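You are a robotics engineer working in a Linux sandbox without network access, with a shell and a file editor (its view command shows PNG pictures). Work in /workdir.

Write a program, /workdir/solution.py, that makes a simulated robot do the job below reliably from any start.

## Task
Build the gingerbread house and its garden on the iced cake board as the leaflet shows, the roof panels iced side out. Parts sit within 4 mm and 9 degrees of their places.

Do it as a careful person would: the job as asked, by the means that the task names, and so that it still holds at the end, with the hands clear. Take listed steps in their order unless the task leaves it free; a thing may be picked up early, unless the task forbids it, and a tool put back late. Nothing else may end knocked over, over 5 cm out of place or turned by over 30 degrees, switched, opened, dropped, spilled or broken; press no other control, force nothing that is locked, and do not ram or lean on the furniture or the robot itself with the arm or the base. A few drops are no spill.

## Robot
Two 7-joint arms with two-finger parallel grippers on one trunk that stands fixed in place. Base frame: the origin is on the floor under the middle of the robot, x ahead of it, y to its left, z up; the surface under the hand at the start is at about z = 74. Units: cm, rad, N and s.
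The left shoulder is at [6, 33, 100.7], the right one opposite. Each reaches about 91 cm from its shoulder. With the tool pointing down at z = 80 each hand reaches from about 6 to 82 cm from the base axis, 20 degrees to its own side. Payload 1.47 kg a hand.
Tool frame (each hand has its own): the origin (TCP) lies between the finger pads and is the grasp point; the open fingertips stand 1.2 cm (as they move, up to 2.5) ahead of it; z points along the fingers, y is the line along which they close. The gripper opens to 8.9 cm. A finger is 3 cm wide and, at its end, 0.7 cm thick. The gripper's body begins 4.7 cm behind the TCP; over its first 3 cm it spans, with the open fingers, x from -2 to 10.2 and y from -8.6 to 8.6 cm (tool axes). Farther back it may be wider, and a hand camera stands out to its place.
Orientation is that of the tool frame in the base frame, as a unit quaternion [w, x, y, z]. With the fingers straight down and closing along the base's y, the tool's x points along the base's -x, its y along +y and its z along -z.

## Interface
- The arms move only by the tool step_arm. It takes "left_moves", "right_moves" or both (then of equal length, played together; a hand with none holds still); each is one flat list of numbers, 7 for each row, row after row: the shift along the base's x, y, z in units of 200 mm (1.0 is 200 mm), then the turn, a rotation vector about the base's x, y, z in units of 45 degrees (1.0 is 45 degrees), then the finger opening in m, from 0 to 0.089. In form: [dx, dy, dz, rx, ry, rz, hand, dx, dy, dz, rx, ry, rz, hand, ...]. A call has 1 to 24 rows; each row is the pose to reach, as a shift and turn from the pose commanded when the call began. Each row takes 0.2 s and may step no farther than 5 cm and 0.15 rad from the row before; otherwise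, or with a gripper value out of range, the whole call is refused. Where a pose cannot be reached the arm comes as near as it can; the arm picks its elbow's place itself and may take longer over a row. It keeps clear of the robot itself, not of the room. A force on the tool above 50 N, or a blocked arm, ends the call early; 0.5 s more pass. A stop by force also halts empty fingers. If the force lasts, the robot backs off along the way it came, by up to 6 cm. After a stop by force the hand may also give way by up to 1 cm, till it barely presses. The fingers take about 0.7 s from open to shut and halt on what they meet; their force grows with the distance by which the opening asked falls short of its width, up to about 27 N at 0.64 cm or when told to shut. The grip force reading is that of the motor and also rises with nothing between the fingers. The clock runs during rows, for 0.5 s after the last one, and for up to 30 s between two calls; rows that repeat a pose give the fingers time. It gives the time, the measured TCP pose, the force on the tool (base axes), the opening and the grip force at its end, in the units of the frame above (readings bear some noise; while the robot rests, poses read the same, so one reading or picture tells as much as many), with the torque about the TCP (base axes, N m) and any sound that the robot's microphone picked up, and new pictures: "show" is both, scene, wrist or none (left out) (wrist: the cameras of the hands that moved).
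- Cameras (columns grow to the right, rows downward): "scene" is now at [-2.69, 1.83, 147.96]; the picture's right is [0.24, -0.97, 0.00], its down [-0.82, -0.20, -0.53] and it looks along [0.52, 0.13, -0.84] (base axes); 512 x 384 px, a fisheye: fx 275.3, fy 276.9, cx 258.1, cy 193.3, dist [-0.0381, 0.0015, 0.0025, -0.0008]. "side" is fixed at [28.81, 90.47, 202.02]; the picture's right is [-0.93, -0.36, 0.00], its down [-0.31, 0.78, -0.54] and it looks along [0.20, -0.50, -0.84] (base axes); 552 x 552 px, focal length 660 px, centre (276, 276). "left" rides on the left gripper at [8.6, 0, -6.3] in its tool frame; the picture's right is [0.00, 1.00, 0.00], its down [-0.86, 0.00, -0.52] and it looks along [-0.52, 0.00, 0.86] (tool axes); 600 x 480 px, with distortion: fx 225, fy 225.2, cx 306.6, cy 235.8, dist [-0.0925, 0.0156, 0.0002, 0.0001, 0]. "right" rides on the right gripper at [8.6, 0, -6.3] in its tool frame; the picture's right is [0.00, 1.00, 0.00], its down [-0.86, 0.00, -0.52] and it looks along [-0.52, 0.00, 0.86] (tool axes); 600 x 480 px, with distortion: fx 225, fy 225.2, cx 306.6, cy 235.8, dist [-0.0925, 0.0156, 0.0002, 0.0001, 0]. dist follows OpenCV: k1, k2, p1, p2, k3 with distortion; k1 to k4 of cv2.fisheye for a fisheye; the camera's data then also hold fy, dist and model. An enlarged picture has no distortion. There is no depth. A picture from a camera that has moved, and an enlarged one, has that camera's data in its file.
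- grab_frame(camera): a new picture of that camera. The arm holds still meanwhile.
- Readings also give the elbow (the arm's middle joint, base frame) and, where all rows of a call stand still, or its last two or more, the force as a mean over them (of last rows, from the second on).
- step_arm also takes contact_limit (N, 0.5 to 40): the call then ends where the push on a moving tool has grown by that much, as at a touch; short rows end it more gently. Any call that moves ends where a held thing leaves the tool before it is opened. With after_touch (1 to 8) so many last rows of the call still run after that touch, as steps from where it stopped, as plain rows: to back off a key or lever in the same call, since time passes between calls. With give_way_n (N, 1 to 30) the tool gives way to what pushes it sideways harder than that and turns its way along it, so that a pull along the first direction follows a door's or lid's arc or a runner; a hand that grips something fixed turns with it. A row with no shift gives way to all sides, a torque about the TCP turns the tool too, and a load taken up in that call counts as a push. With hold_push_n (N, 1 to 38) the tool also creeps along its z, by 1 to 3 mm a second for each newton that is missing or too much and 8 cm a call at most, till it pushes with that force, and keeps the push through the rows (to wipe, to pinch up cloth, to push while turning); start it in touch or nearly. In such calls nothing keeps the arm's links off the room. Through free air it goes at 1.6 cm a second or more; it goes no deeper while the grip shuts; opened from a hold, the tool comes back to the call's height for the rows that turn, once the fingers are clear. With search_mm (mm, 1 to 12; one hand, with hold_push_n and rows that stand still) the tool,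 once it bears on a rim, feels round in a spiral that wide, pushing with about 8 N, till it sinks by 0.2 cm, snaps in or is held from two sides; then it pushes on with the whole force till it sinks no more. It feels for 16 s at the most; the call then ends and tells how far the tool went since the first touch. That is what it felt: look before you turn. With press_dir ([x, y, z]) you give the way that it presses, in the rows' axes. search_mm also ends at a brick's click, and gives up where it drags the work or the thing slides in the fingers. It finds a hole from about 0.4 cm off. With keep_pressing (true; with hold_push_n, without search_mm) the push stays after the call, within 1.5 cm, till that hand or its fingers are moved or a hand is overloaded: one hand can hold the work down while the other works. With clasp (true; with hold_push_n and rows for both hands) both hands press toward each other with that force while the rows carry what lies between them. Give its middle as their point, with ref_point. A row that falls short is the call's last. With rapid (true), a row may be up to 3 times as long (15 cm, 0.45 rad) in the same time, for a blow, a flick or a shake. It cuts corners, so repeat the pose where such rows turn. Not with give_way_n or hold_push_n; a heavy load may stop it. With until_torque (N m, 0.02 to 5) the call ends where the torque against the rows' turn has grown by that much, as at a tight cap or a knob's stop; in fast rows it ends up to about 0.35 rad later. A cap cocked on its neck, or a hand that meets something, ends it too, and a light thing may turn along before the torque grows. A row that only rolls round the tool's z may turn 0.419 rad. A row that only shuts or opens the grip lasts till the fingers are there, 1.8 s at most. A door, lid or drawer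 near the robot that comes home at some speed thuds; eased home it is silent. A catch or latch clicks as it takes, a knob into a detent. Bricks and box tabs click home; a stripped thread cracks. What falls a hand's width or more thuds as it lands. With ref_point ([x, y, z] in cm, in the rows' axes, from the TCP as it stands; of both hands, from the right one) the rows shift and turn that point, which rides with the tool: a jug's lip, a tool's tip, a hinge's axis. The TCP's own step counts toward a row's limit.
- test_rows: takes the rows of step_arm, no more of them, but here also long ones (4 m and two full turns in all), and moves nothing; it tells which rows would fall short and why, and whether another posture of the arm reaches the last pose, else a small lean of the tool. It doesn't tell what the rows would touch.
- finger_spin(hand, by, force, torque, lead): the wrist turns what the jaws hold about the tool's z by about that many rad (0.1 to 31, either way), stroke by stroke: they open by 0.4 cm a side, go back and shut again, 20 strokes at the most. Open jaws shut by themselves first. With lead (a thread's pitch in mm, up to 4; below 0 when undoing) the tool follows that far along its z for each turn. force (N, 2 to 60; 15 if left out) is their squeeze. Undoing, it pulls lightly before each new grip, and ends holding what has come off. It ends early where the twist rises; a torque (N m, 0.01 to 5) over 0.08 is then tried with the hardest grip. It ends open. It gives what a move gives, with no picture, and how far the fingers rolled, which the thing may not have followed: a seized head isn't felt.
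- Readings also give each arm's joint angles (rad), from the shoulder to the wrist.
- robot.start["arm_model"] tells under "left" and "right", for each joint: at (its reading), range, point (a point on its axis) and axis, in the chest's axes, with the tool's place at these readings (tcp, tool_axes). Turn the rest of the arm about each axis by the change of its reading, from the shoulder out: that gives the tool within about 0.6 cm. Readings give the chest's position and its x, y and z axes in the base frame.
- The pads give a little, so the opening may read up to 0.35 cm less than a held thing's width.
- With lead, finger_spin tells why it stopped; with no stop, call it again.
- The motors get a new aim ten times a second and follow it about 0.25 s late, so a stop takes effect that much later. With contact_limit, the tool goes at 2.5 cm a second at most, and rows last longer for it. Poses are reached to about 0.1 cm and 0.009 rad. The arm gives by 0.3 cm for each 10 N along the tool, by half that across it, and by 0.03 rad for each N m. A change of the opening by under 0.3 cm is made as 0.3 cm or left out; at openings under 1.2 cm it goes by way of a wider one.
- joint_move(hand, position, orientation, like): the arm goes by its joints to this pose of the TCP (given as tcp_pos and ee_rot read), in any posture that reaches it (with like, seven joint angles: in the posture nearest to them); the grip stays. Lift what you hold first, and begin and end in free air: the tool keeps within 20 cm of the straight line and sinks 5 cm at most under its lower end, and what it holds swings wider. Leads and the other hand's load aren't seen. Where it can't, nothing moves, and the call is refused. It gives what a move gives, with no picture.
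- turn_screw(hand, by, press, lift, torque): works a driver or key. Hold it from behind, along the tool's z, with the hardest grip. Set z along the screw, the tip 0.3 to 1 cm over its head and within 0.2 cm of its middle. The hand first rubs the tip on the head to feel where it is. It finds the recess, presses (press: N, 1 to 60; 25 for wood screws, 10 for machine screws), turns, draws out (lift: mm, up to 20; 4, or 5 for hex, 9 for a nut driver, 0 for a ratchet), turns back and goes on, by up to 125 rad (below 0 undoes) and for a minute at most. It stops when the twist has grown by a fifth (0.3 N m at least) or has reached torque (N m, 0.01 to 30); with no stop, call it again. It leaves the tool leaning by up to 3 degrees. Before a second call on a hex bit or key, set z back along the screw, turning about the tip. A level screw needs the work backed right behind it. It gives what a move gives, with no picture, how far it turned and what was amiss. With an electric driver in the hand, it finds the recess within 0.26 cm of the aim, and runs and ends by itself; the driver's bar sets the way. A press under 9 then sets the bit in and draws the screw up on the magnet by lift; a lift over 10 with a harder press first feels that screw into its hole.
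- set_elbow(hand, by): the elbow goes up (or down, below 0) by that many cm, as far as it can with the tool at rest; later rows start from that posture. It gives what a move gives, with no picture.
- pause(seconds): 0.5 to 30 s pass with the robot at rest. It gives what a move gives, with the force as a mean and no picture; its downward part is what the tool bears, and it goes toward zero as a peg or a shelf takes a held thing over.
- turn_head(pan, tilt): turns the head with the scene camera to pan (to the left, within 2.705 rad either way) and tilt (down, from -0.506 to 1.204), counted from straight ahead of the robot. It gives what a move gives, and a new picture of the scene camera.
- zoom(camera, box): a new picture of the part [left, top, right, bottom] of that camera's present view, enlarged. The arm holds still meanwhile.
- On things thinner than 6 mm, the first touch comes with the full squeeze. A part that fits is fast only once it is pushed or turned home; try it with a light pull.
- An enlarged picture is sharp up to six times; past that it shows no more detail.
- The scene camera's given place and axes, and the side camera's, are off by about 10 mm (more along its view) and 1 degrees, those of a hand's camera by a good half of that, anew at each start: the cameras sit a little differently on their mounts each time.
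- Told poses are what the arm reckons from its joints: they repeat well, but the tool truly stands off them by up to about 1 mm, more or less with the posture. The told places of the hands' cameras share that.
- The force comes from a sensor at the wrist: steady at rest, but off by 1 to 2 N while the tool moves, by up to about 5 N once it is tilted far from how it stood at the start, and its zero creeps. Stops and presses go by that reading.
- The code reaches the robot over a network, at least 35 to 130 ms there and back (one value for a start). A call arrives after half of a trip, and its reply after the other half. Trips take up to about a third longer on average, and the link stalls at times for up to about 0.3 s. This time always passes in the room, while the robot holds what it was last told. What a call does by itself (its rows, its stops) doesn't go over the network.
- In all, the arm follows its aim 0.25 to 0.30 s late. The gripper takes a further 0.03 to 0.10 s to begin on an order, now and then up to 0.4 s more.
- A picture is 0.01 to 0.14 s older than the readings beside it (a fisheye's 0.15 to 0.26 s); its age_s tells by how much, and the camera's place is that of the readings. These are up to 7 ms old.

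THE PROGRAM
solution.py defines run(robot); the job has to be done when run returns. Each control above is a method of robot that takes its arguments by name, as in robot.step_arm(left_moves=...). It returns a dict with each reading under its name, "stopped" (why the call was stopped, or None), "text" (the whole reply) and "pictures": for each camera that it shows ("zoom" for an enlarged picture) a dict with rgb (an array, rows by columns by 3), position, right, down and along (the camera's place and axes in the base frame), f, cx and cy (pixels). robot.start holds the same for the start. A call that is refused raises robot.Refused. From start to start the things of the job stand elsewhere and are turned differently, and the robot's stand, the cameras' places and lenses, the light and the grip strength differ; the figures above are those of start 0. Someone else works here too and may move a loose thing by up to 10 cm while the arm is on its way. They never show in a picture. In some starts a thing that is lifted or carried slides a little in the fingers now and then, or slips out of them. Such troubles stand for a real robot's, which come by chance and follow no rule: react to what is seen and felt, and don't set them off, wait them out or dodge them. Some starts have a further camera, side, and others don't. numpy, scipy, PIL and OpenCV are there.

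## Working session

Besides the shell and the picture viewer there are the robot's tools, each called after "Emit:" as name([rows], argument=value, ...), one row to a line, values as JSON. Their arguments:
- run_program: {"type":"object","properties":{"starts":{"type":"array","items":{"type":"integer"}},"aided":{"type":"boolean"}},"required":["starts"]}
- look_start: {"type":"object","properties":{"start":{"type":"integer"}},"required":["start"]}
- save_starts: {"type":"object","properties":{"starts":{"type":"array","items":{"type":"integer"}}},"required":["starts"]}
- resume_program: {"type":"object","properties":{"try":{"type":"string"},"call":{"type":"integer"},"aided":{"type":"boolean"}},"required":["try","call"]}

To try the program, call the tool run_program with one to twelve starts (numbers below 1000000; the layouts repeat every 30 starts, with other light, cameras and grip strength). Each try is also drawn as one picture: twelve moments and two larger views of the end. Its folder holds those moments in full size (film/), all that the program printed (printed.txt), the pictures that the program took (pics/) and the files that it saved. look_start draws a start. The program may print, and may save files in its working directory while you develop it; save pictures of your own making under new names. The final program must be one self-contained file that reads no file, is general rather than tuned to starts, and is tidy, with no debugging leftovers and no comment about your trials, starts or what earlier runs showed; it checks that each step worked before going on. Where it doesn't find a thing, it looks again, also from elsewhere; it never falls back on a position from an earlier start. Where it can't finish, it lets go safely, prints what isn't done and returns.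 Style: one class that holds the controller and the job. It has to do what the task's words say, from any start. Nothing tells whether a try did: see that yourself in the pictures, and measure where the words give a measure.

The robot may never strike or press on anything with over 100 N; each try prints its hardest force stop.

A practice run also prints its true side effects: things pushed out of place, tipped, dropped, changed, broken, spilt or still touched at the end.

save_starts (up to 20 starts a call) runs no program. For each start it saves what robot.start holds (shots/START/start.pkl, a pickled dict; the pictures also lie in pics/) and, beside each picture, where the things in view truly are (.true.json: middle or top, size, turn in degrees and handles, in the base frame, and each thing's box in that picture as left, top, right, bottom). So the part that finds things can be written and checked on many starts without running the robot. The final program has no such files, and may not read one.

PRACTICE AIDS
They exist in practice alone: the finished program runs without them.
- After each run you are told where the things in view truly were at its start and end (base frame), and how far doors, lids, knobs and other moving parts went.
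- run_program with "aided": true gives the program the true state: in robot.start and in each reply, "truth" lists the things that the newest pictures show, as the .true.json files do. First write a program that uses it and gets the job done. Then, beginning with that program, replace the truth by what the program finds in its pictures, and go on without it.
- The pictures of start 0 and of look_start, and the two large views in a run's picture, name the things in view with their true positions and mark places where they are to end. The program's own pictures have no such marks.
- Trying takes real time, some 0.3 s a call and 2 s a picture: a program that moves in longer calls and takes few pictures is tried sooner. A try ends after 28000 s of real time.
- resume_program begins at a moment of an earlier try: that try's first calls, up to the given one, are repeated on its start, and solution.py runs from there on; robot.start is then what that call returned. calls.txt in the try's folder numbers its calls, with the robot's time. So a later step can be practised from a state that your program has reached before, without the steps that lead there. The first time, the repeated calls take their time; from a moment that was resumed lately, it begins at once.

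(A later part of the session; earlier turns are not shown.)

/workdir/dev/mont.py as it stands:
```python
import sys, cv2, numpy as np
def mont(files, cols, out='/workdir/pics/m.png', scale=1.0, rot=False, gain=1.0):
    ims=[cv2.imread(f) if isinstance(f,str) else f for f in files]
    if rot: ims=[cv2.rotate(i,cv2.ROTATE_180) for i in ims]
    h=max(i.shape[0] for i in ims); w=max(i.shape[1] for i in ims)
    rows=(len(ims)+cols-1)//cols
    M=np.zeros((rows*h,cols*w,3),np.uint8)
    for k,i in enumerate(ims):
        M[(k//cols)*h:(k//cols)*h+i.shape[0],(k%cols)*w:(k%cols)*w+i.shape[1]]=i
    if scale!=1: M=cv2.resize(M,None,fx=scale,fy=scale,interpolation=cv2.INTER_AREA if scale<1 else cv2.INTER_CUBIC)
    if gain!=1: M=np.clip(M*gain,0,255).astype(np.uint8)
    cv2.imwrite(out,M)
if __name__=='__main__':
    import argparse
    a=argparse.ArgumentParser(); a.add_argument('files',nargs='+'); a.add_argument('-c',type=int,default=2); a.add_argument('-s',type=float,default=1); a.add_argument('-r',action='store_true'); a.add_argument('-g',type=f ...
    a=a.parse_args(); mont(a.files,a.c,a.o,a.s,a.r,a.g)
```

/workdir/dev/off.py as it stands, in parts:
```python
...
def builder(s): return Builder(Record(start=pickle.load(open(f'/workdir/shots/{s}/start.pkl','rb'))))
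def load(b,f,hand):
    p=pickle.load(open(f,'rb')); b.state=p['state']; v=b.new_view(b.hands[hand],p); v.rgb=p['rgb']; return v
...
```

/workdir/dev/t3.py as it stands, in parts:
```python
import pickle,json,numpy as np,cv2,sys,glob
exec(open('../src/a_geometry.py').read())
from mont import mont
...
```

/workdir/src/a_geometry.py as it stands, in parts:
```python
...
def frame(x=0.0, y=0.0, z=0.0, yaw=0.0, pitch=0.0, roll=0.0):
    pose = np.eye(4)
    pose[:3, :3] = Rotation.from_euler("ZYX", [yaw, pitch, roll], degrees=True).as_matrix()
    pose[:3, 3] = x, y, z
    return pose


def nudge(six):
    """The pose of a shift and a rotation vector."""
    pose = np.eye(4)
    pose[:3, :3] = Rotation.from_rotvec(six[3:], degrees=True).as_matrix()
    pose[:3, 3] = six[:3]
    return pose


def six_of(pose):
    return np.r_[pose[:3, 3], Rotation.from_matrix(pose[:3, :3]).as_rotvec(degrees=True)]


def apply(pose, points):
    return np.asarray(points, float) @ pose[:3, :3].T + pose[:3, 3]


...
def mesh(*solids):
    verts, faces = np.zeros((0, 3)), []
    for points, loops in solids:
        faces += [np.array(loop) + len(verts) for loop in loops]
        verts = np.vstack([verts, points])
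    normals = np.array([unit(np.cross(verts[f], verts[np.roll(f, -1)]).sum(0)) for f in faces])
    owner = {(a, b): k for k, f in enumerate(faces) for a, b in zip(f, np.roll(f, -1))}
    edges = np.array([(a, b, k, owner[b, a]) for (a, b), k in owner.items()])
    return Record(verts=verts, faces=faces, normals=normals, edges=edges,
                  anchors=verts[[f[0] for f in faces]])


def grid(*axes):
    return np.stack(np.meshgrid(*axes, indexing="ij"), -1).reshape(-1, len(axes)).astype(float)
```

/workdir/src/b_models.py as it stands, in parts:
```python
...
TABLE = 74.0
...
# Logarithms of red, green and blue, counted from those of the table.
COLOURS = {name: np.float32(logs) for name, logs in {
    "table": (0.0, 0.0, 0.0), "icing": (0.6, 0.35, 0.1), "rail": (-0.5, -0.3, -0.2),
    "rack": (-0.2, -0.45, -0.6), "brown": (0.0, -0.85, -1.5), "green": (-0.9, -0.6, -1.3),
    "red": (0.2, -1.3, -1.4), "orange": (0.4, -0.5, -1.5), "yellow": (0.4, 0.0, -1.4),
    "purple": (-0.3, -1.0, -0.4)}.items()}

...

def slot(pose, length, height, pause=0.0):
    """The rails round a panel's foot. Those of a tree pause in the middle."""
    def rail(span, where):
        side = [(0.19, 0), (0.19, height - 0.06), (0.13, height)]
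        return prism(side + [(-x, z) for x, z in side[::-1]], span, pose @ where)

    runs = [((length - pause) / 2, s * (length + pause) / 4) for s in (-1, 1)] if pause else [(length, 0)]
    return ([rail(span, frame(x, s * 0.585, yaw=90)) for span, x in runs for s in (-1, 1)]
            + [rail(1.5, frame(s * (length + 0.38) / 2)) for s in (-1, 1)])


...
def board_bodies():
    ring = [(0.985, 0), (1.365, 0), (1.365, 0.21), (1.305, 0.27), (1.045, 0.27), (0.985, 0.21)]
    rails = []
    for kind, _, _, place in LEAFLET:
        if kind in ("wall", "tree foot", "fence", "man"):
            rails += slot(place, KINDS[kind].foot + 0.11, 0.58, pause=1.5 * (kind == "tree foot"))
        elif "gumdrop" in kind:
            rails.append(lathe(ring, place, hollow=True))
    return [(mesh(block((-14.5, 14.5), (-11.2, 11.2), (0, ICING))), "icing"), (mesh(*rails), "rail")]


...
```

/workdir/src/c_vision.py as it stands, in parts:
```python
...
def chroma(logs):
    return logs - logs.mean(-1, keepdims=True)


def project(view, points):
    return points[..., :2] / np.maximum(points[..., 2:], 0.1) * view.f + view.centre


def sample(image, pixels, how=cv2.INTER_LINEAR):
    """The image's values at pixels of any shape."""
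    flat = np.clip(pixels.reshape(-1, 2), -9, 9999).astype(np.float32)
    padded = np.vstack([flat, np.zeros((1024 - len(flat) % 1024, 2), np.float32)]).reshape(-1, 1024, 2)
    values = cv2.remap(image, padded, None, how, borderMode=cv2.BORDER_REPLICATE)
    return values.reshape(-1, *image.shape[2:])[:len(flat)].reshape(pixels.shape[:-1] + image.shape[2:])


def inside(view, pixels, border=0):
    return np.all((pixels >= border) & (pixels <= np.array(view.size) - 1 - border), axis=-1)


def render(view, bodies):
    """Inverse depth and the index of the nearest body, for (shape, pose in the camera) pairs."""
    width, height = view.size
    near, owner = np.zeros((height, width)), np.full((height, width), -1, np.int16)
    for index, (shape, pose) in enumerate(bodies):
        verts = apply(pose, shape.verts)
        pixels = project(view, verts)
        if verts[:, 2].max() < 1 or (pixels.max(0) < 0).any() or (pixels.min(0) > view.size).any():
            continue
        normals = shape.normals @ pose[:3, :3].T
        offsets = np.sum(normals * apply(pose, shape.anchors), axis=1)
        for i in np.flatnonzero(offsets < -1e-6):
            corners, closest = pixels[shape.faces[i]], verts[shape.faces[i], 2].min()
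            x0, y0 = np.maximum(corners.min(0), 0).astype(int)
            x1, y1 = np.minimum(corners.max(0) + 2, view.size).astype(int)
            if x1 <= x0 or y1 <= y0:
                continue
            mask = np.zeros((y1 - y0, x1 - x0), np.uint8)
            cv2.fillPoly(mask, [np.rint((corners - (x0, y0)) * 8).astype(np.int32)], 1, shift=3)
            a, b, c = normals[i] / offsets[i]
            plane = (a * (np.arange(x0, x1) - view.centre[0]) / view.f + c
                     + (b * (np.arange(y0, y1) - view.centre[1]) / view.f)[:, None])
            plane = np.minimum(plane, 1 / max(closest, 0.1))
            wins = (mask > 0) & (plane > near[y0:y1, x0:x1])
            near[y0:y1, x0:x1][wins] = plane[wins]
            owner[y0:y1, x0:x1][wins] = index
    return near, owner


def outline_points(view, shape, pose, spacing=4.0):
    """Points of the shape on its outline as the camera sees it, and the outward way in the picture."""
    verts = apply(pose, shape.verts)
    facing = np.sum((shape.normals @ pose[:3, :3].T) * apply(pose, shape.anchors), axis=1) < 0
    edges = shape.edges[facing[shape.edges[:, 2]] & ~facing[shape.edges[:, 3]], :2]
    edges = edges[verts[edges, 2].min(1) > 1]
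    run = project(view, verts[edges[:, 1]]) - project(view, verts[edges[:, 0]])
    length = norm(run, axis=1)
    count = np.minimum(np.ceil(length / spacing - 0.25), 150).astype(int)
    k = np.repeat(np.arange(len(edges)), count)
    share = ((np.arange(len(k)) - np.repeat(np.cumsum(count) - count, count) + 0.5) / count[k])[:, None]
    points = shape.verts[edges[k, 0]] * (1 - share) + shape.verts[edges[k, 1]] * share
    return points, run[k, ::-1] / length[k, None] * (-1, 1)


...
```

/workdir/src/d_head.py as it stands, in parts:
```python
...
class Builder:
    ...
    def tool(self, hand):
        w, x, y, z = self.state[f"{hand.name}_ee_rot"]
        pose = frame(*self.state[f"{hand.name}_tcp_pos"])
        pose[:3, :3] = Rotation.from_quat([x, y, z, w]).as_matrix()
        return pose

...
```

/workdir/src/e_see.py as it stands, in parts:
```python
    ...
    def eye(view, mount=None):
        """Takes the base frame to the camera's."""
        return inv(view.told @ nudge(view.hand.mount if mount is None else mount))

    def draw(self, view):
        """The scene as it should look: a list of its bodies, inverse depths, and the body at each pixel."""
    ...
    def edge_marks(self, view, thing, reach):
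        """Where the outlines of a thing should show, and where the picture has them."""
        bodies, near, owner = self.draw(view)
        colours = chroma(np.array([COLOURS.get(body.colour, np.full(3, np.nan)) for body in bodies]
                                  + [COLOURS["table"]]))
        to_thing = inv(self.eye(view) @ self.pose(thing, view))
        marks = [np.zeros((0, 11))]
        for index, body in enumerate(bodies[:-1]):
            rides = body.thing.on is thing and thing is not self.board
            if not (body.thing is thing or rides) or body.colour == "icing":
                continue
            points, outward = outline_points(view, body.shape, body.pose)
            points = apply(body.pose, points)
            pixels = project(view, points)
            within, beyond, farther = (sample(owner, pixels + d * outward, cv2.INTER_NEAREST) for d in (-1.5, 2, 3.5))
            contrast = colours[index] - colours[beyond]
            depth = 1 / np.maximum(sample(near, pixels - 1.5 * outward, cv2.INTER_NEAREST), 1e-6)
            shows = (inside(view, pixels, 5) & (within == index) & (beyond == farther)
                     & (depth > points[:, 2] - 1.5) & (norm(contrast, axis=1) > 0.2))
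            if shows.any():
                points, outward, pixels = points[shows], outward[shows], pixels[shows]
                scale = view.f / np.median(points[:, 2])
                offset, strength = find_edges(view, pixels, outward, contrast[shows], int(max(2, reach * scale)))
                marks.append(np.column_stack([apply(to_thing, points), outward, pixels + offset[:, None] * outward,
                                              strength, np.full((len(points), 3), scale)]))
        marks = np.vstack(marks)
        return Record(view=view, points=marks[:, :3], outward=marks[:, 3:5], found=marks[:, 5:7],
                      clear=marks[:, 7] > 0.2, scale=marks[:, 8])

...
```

View /workdir/pics/m.png

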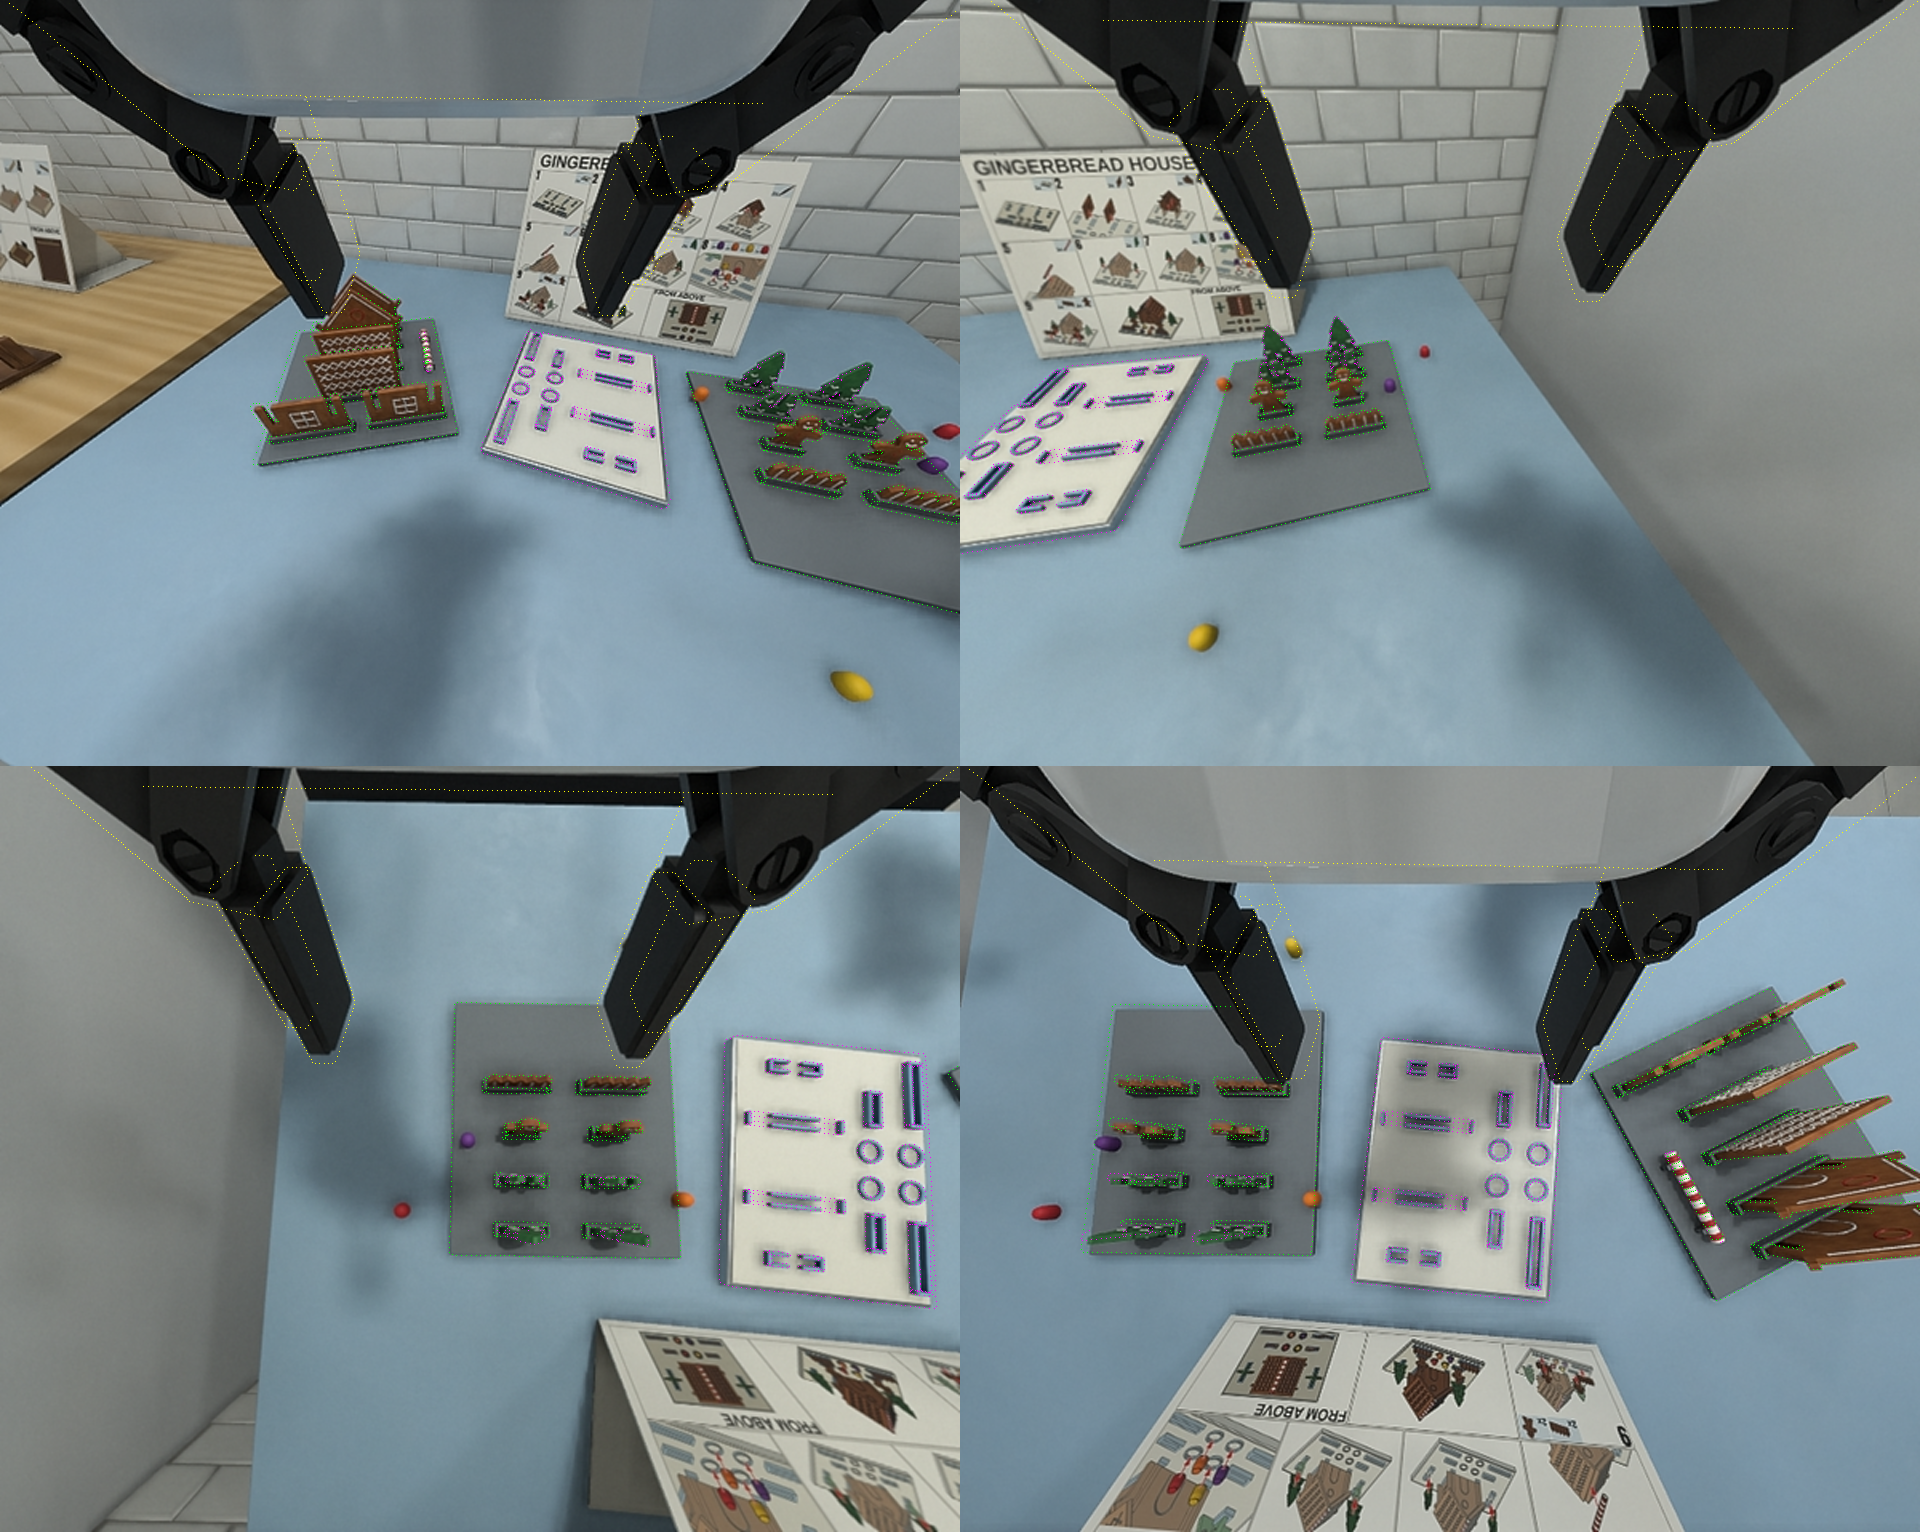

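```bash
cd /workdir/src; python - <<'E'
import re
s=open('b_models.py').read()
s=s.replace('''def slot(pose, length, height, pause=0.0):
    """The rails round a panel's foot. Those of a tree pause in the middle."""''','''def slot(pose, length, height, runs=None):
    """The rails round a panel's foot. runs gives length and middle of each piece of a broken side."""''')
s=s.replace('''    runs = [((length - pause) / 2, s * (length + pause) / 4) for s in (-1, 1)] if pause else [(length, 0)]
    return ([rail(span, frame(x, s * 0.585, yaw=90)) for span, x in runs for s in (-1, 1)]''','''    return ([rail(span, frame(x, s * 0.585, yaw=90)) for span, x in runs or [(length, 0)] for s in (-1, 1)]''')
s=s.replace('''    rails = []
    for kind''','''    broken = {"wall": [(5.5, 0)], "tree foot": [(1.9, -1.7), (1.9, 1.7)]}
    rails = []
    for kind''')
s=s.replace('pause=1.5 * (kind == "tree foot"))','broken.get(kind))')
s=re.sub(r'COLOURS = .*?items\(\)}','''COLOURS = {name: np.float32(logs) for name, logs in {
    "table": (0.0, 0.0, 0.0), "icing": (0.4, 0.25, 0.1), "rail": (-0.25, -0.2, -0.15),
    "rack": (-0.32, -0.42, -0.48), "brown": (-0.3, -0.82, -1.25), "green": (-0.93, -0.64, -1.09),
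    "red": (0.0, -0.9, -1.0), "orange": (0.4, -0.5, -1.5), "yellow": (0.4, 0.0, -1.4),
    "purple": (-0.3, -1.0, -0.4)}.items()}''',s,flags=re.S)
open('b_models.py','w').write(s)
s=open('c_vision.py').read()
a=s.index('def render('); b=s.index('def outline_points')
s=s[:a]+'''def render(view, bodies):
    """Inverse depth and the index of the nearest body, for (shape, pose in the camera) pairs."""
    near, owner = np.zeros(view.size[::-1]), np.full(view.size[::-1], -1, np.int16)
    for index, (shape, pose) in enumerate(bodies):
        verts = apply(pose, shape.verts)
        pixels = project(view, verts)
        x0, y0 = np.clip(pixels.min(0), 0, view.size).astype(int)
        x1, y1 = np.clip(pixels.max(0) + 2, 0, view.size).astype(int)
        if verts[:, 2].max() < 1 or x1 <= x0 or y1 <= y0:
            continue
        normals = shape.normals @ pose[:3, :3].T
        middles = apply(pose, shape.middles)
        offsets = np.sum(normals * middles, axis=1)
        corners = np.rint((pixels - (x0, y0)) * 8).astype(np.int32)
        faces = np.full((y1 - y0, x1 - x0), -1, np.int32)
        order = np.argsort(-norm(middles, axis=1))
        for i in order[offsets[order] < -1e-6]:
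            cv2.fillPoly(faces, [corners[shape.faces[i]]], int(i), shift=3)
        rows, columns = np.nonzero(faces >= 0)
        face, rows, columns = faces[rows, columns], rows + y0, columns + x0
        a, b, c = (normals / np.minimum(offsets, -1e-6)[:, None]).T
        depth = (a[face] * (columns - view.centre[0]) + b[face] * (rows - view.centre[1])) / view.f + c[face]
        depth = np.minimum(depth, 1 / max(verts[:, 2].min(), 0.1))
        wins = depth > near[rows, columns]
        near[rows[wins], columns[wins]] = depth[wins]
        owner[rows[wins], columns[wins]] = index
    return near, owner


'''+s[b:]
s=s.replace('shape.anchors','shape.middles')
s+='''
def likeness(logs, names):
    """For each pixel, how much it looks like each of the named colours."""
    shares = []
    for name in names:
        wanted = COLOURS[name]
        spread = 0.06 + 0.25 * norm(chroma(wanted))
        misfit = (np.sum(chroma(logs - wanted) ** 2, axis=-1) / spread ** 2
                  + ((logs - wanted).mean(-1) / 0.45) ** 2)
        shares.append(np.exp(-misfit))
    return np.stack(shares, -1) / (sum(shares) + 0.02)[..., None]


# The plan of the table: a picture from far above, in which x runs along the rows.
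CELL = 0.25
PLAN = Record(size=(480, 760), f=1e5 / CELL, centre=np.array([0.0, 380.0]))
FROM_ABOVE = frame(z=1e5 + TABLE, roll=180)


def on_plan(points):
    return points[..., :2] * (1, -1) / CELL + PLAN.centre


def plan_points(every=1):
    rows, columns = np.mgrid[:PLAN.size[1]:every, :PLAN.size[0]:every]
    return np.stack([columns * CELL, (PLAN.centre[1] - rows) * CELL, np.full(rows.shape, TABLE)], -1)


def disc(radius):
    """An element for growing and shrinking areas by a radius in pixels."""
    return cv2.getStructuringElement(cv2.MORPH_ELLIPSE, (2 * int(round(radius)) + 1,) * 2)

'''
open('c_vision.py','w').write(s)
s=open('a_geometry.py').read()
s=s.replace("anchors=verts[[f[0] for f in faces]])","middles=np.array([verts[f].mean(0) for f in faces]))")
open('a_geometry.py','w').write(s)
s=open('e_see.py').read()
s=s.replace("norm(contrast, axis=1) > 0.2","norm(contrast, axis=1) > 0.1").replace("marks[:, 7] > 0.2,","marks[:, 7] > 0.3,")
open('e_see.py','w').write(s)
E
cd ../dev; cat > t5.py <<'E'
from off import *
M={'left':[],'right':[]}
for s in range(10):
    b=builder(s)
    for n,h in zip('ABCD',('left','right','right','left')):
        v=load(b,f'../runs/011_start{s}/s{n}.pkl',h); M[h].append(six_of(inv(b.tool(b.hands[h]))@v.told))
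for h in M: print(np.round(np.mean(M[h],0),3).tolist(),np.std(M[h],0)); print(np.round(nudge(np.mean(M[h],0)),4).tolist())
# colours of saturated blobs
for s in (0,1,3,8):
    b=builder(s); F=pickle.load(open(f'fit{s}.pkl','rb'))
    for p,l in zip(b.plates,F['plates']): p.local=l
    for h in b.hands: b.hands[h].mount=F['mount'][h]
    for n in 'BC':
        v=load(b,f'../runs/011_start{s}/s{n}.pkl','right'); t=time.time(); bodies,near,owner=b.draw(v); t=time.time()-t
        X=apply(b.eye(v),grid(np.arange(30,85,1.),np.arange(-38,60,1.),[74])); px=project(v,X); ok=inside(v,px)&(sample(owner,px,cv2.INTER_NEAREST)<0)
        L=v.logs-np.median(sample(v.logs,px[ok]),0)
        m=(norm(chroma(L),axis=-1)>0.35)&~(cv2.dilate(np.uint8(np.isin(owner,[i for i,bd in enumerate(bodies) if bd.colour in('brown','green','red',None)])),disc(4))>0)
        N,lab,st,c=cv2.connectedComponentsWithStats(np.uint8(m))
        for i in range(1,N):
            E=inv(b.eye(v)); d=E[:3,:3]@np.r_[(c[i]-v.centre)/v.f,1]; P=E[:3,3]+d*(75-E[2,3])/d[2]
            if st[i,4]>12 and P[0]<95 and P[1]<8 and P[0]>25: 
                l=np.median(L[lab==i],0); print(s,n,round(t,3),P[:2],st[i,4],l,chroma(l))
E
python t5.py
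```

```text
[8.619, 0.005, -6.35, -24.414, -24.404, 87.55] [0.05 0.07 0.03 0.07 0.1  0.07]
[[0.0005, -0.8558, -0.5173, 8.6191], [1.0, 0.0004, 0.0002, 0.0045], [0.0, -0.5173, 0.8558, -6.3504], [0.0, 0.0, 0.0, 1.0]]
[8.605, -0.005, -6.269, -24.407, -24.356, 87.578] [0.05 0.05 0.03 0.08 0.09 0.05]
[[0.0002, -0.8561, -0.5167, 8.6051], [1.0, -0.0001, 0.0006, -0.0051], [-0.0005, -0.5167, 0.8561, -6.2687], [0.0, 0.0, 0.0, 1.0]]
0 B 0.031 [58.53 -4.98] 63 [-0.45 -1.07 -0.53] [ 0.23 -0.38  0.15]
0 B 0.031 [68.65  2.4 ] 67 [-0.14 -1.12 -1.14] [ 0.66 -0.32 -0.34]
0 B 0.031 [77.14 -3.53] 70 [-0.07 -0.62 -1.08] [ 0.52 -0.03 -0.49]
0 B 0.031 [ 73.04 -35.56] 38 [ 0.05 -0.26 -0.94] [ 0.43  0.13 -0.56]
0 C 0.031 [92.2   4.79] 611 [-0.65 -1.08 -1.35] [ 0.38 -0.05 -0.32]
0 C 0.031 [76.11 -3.54] 130 [-0.05 -0.57 -1.19] [ 0.55  0.04 -0.59]
0 C 0.031 [ 73.36 -35.53] 98 [-0.13 -0.4  -1.35] [ 0.5   0.23 -0.73]
0 C 0.031 [68.93  2.4 ] 100 [ 0.06 -1.02 -1.06] [ 0.73 -0.35 -0.39]
1 B 0.028 [40.97 -2.27] 239 [ 0.2  -0.09 -1.22] [ 0.57  0.28 -0.85]
1 B 0.028 [ 67.36 -22.35] 31 [-0.43 -0.99 -0.47] [ 0.2  -0.36  0.16]
1 B 0.028 [73.9   2.38] 69 [ 0.11 -0.52 -1.05] [ 0.6  -0.04 -0.56]
1 B 0.028 [ 74.44 -29.68] 35 [-0.01 -0.89 -0.91] [ 0.59 -0.29 -0.3 ]
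1 C 0.03 [92.61  4.35] 632 [-0.56 -1.   -1.27] [ 0.38 -0.05 -0.33]
1 C 0.03 [ 74.61 -29.62] 85 [-0.14 -1.12 -1.13] [ 0.66 -0.32 -0.33]
1 C 0.03 [72.88  2.38] 122 [ 0.09 -0.54 -1.11] [ 0.61 -0.02 -0.59]
1 C 0.03 [ 66.43 -22.26] 49 [-0.31 -0.88 -0.34] [ 0.2  -0.37  0.17]
3 B 0.028 [53.14  1.92] 131 [ 0.25 -0.08 -1.04] [ 0.54  0.22 -0.75]
3 B 0.028 [ 47.88 -36.6 ] 118 [ 0.13 -0.52 -1.07] [ 0.62 -0.03 -0.59]
3 B 0.028 [ 89.91 -21.62] 24 [-0.12 -0.84 -0.82] [ 0.47 -0.24 -0.23]
3 C 0.031 [92.01  4.42] 13 [-0.42 -0.63 -1.02] [ 0.27  0.06 -0.33]
3 C 0.031 [ 90.05 -21.51] 115 [ 0.   -1.   -1.02] [ 0.67 -0.33 -0.35]
8 B 0.044 [ 41.11 -24.5 ] 85 [-0.49 -1.06 -0.5 ] [ 0.19 -0.37  0.18]
8 B 0.044 [ 52.81 -15.82] 121 [ 0.02 -0.92 -0.95] [ 0.63 -0.3  -0.33]
8 B 0.044 [57.28 -7.25] 93 [ 0.23 -0.39 -1.  ] [ 0.61 -0.   -0.61]
8 C 0.038 [ 90.87 -22.15] 122 [ 0.16 -0.11 -1.06] [ 0.49  0.23 -0.72]
8 C 0.038 [57.66 -8.04] 17 [-0.51 -1.04 -1.46] [ 0.49 -0.04 -0.45]
8 C 0.038 [ 51.92 -15.7 ] 86 [-0.09 -1.09 -1.12] [ 0.68 -0.32 -0.35]
8 C 0.038 [ 41.27 -24.41] 37 [-0.61 -1.15 -0.58] [ 0.17 -0.37  0.2 ]
```

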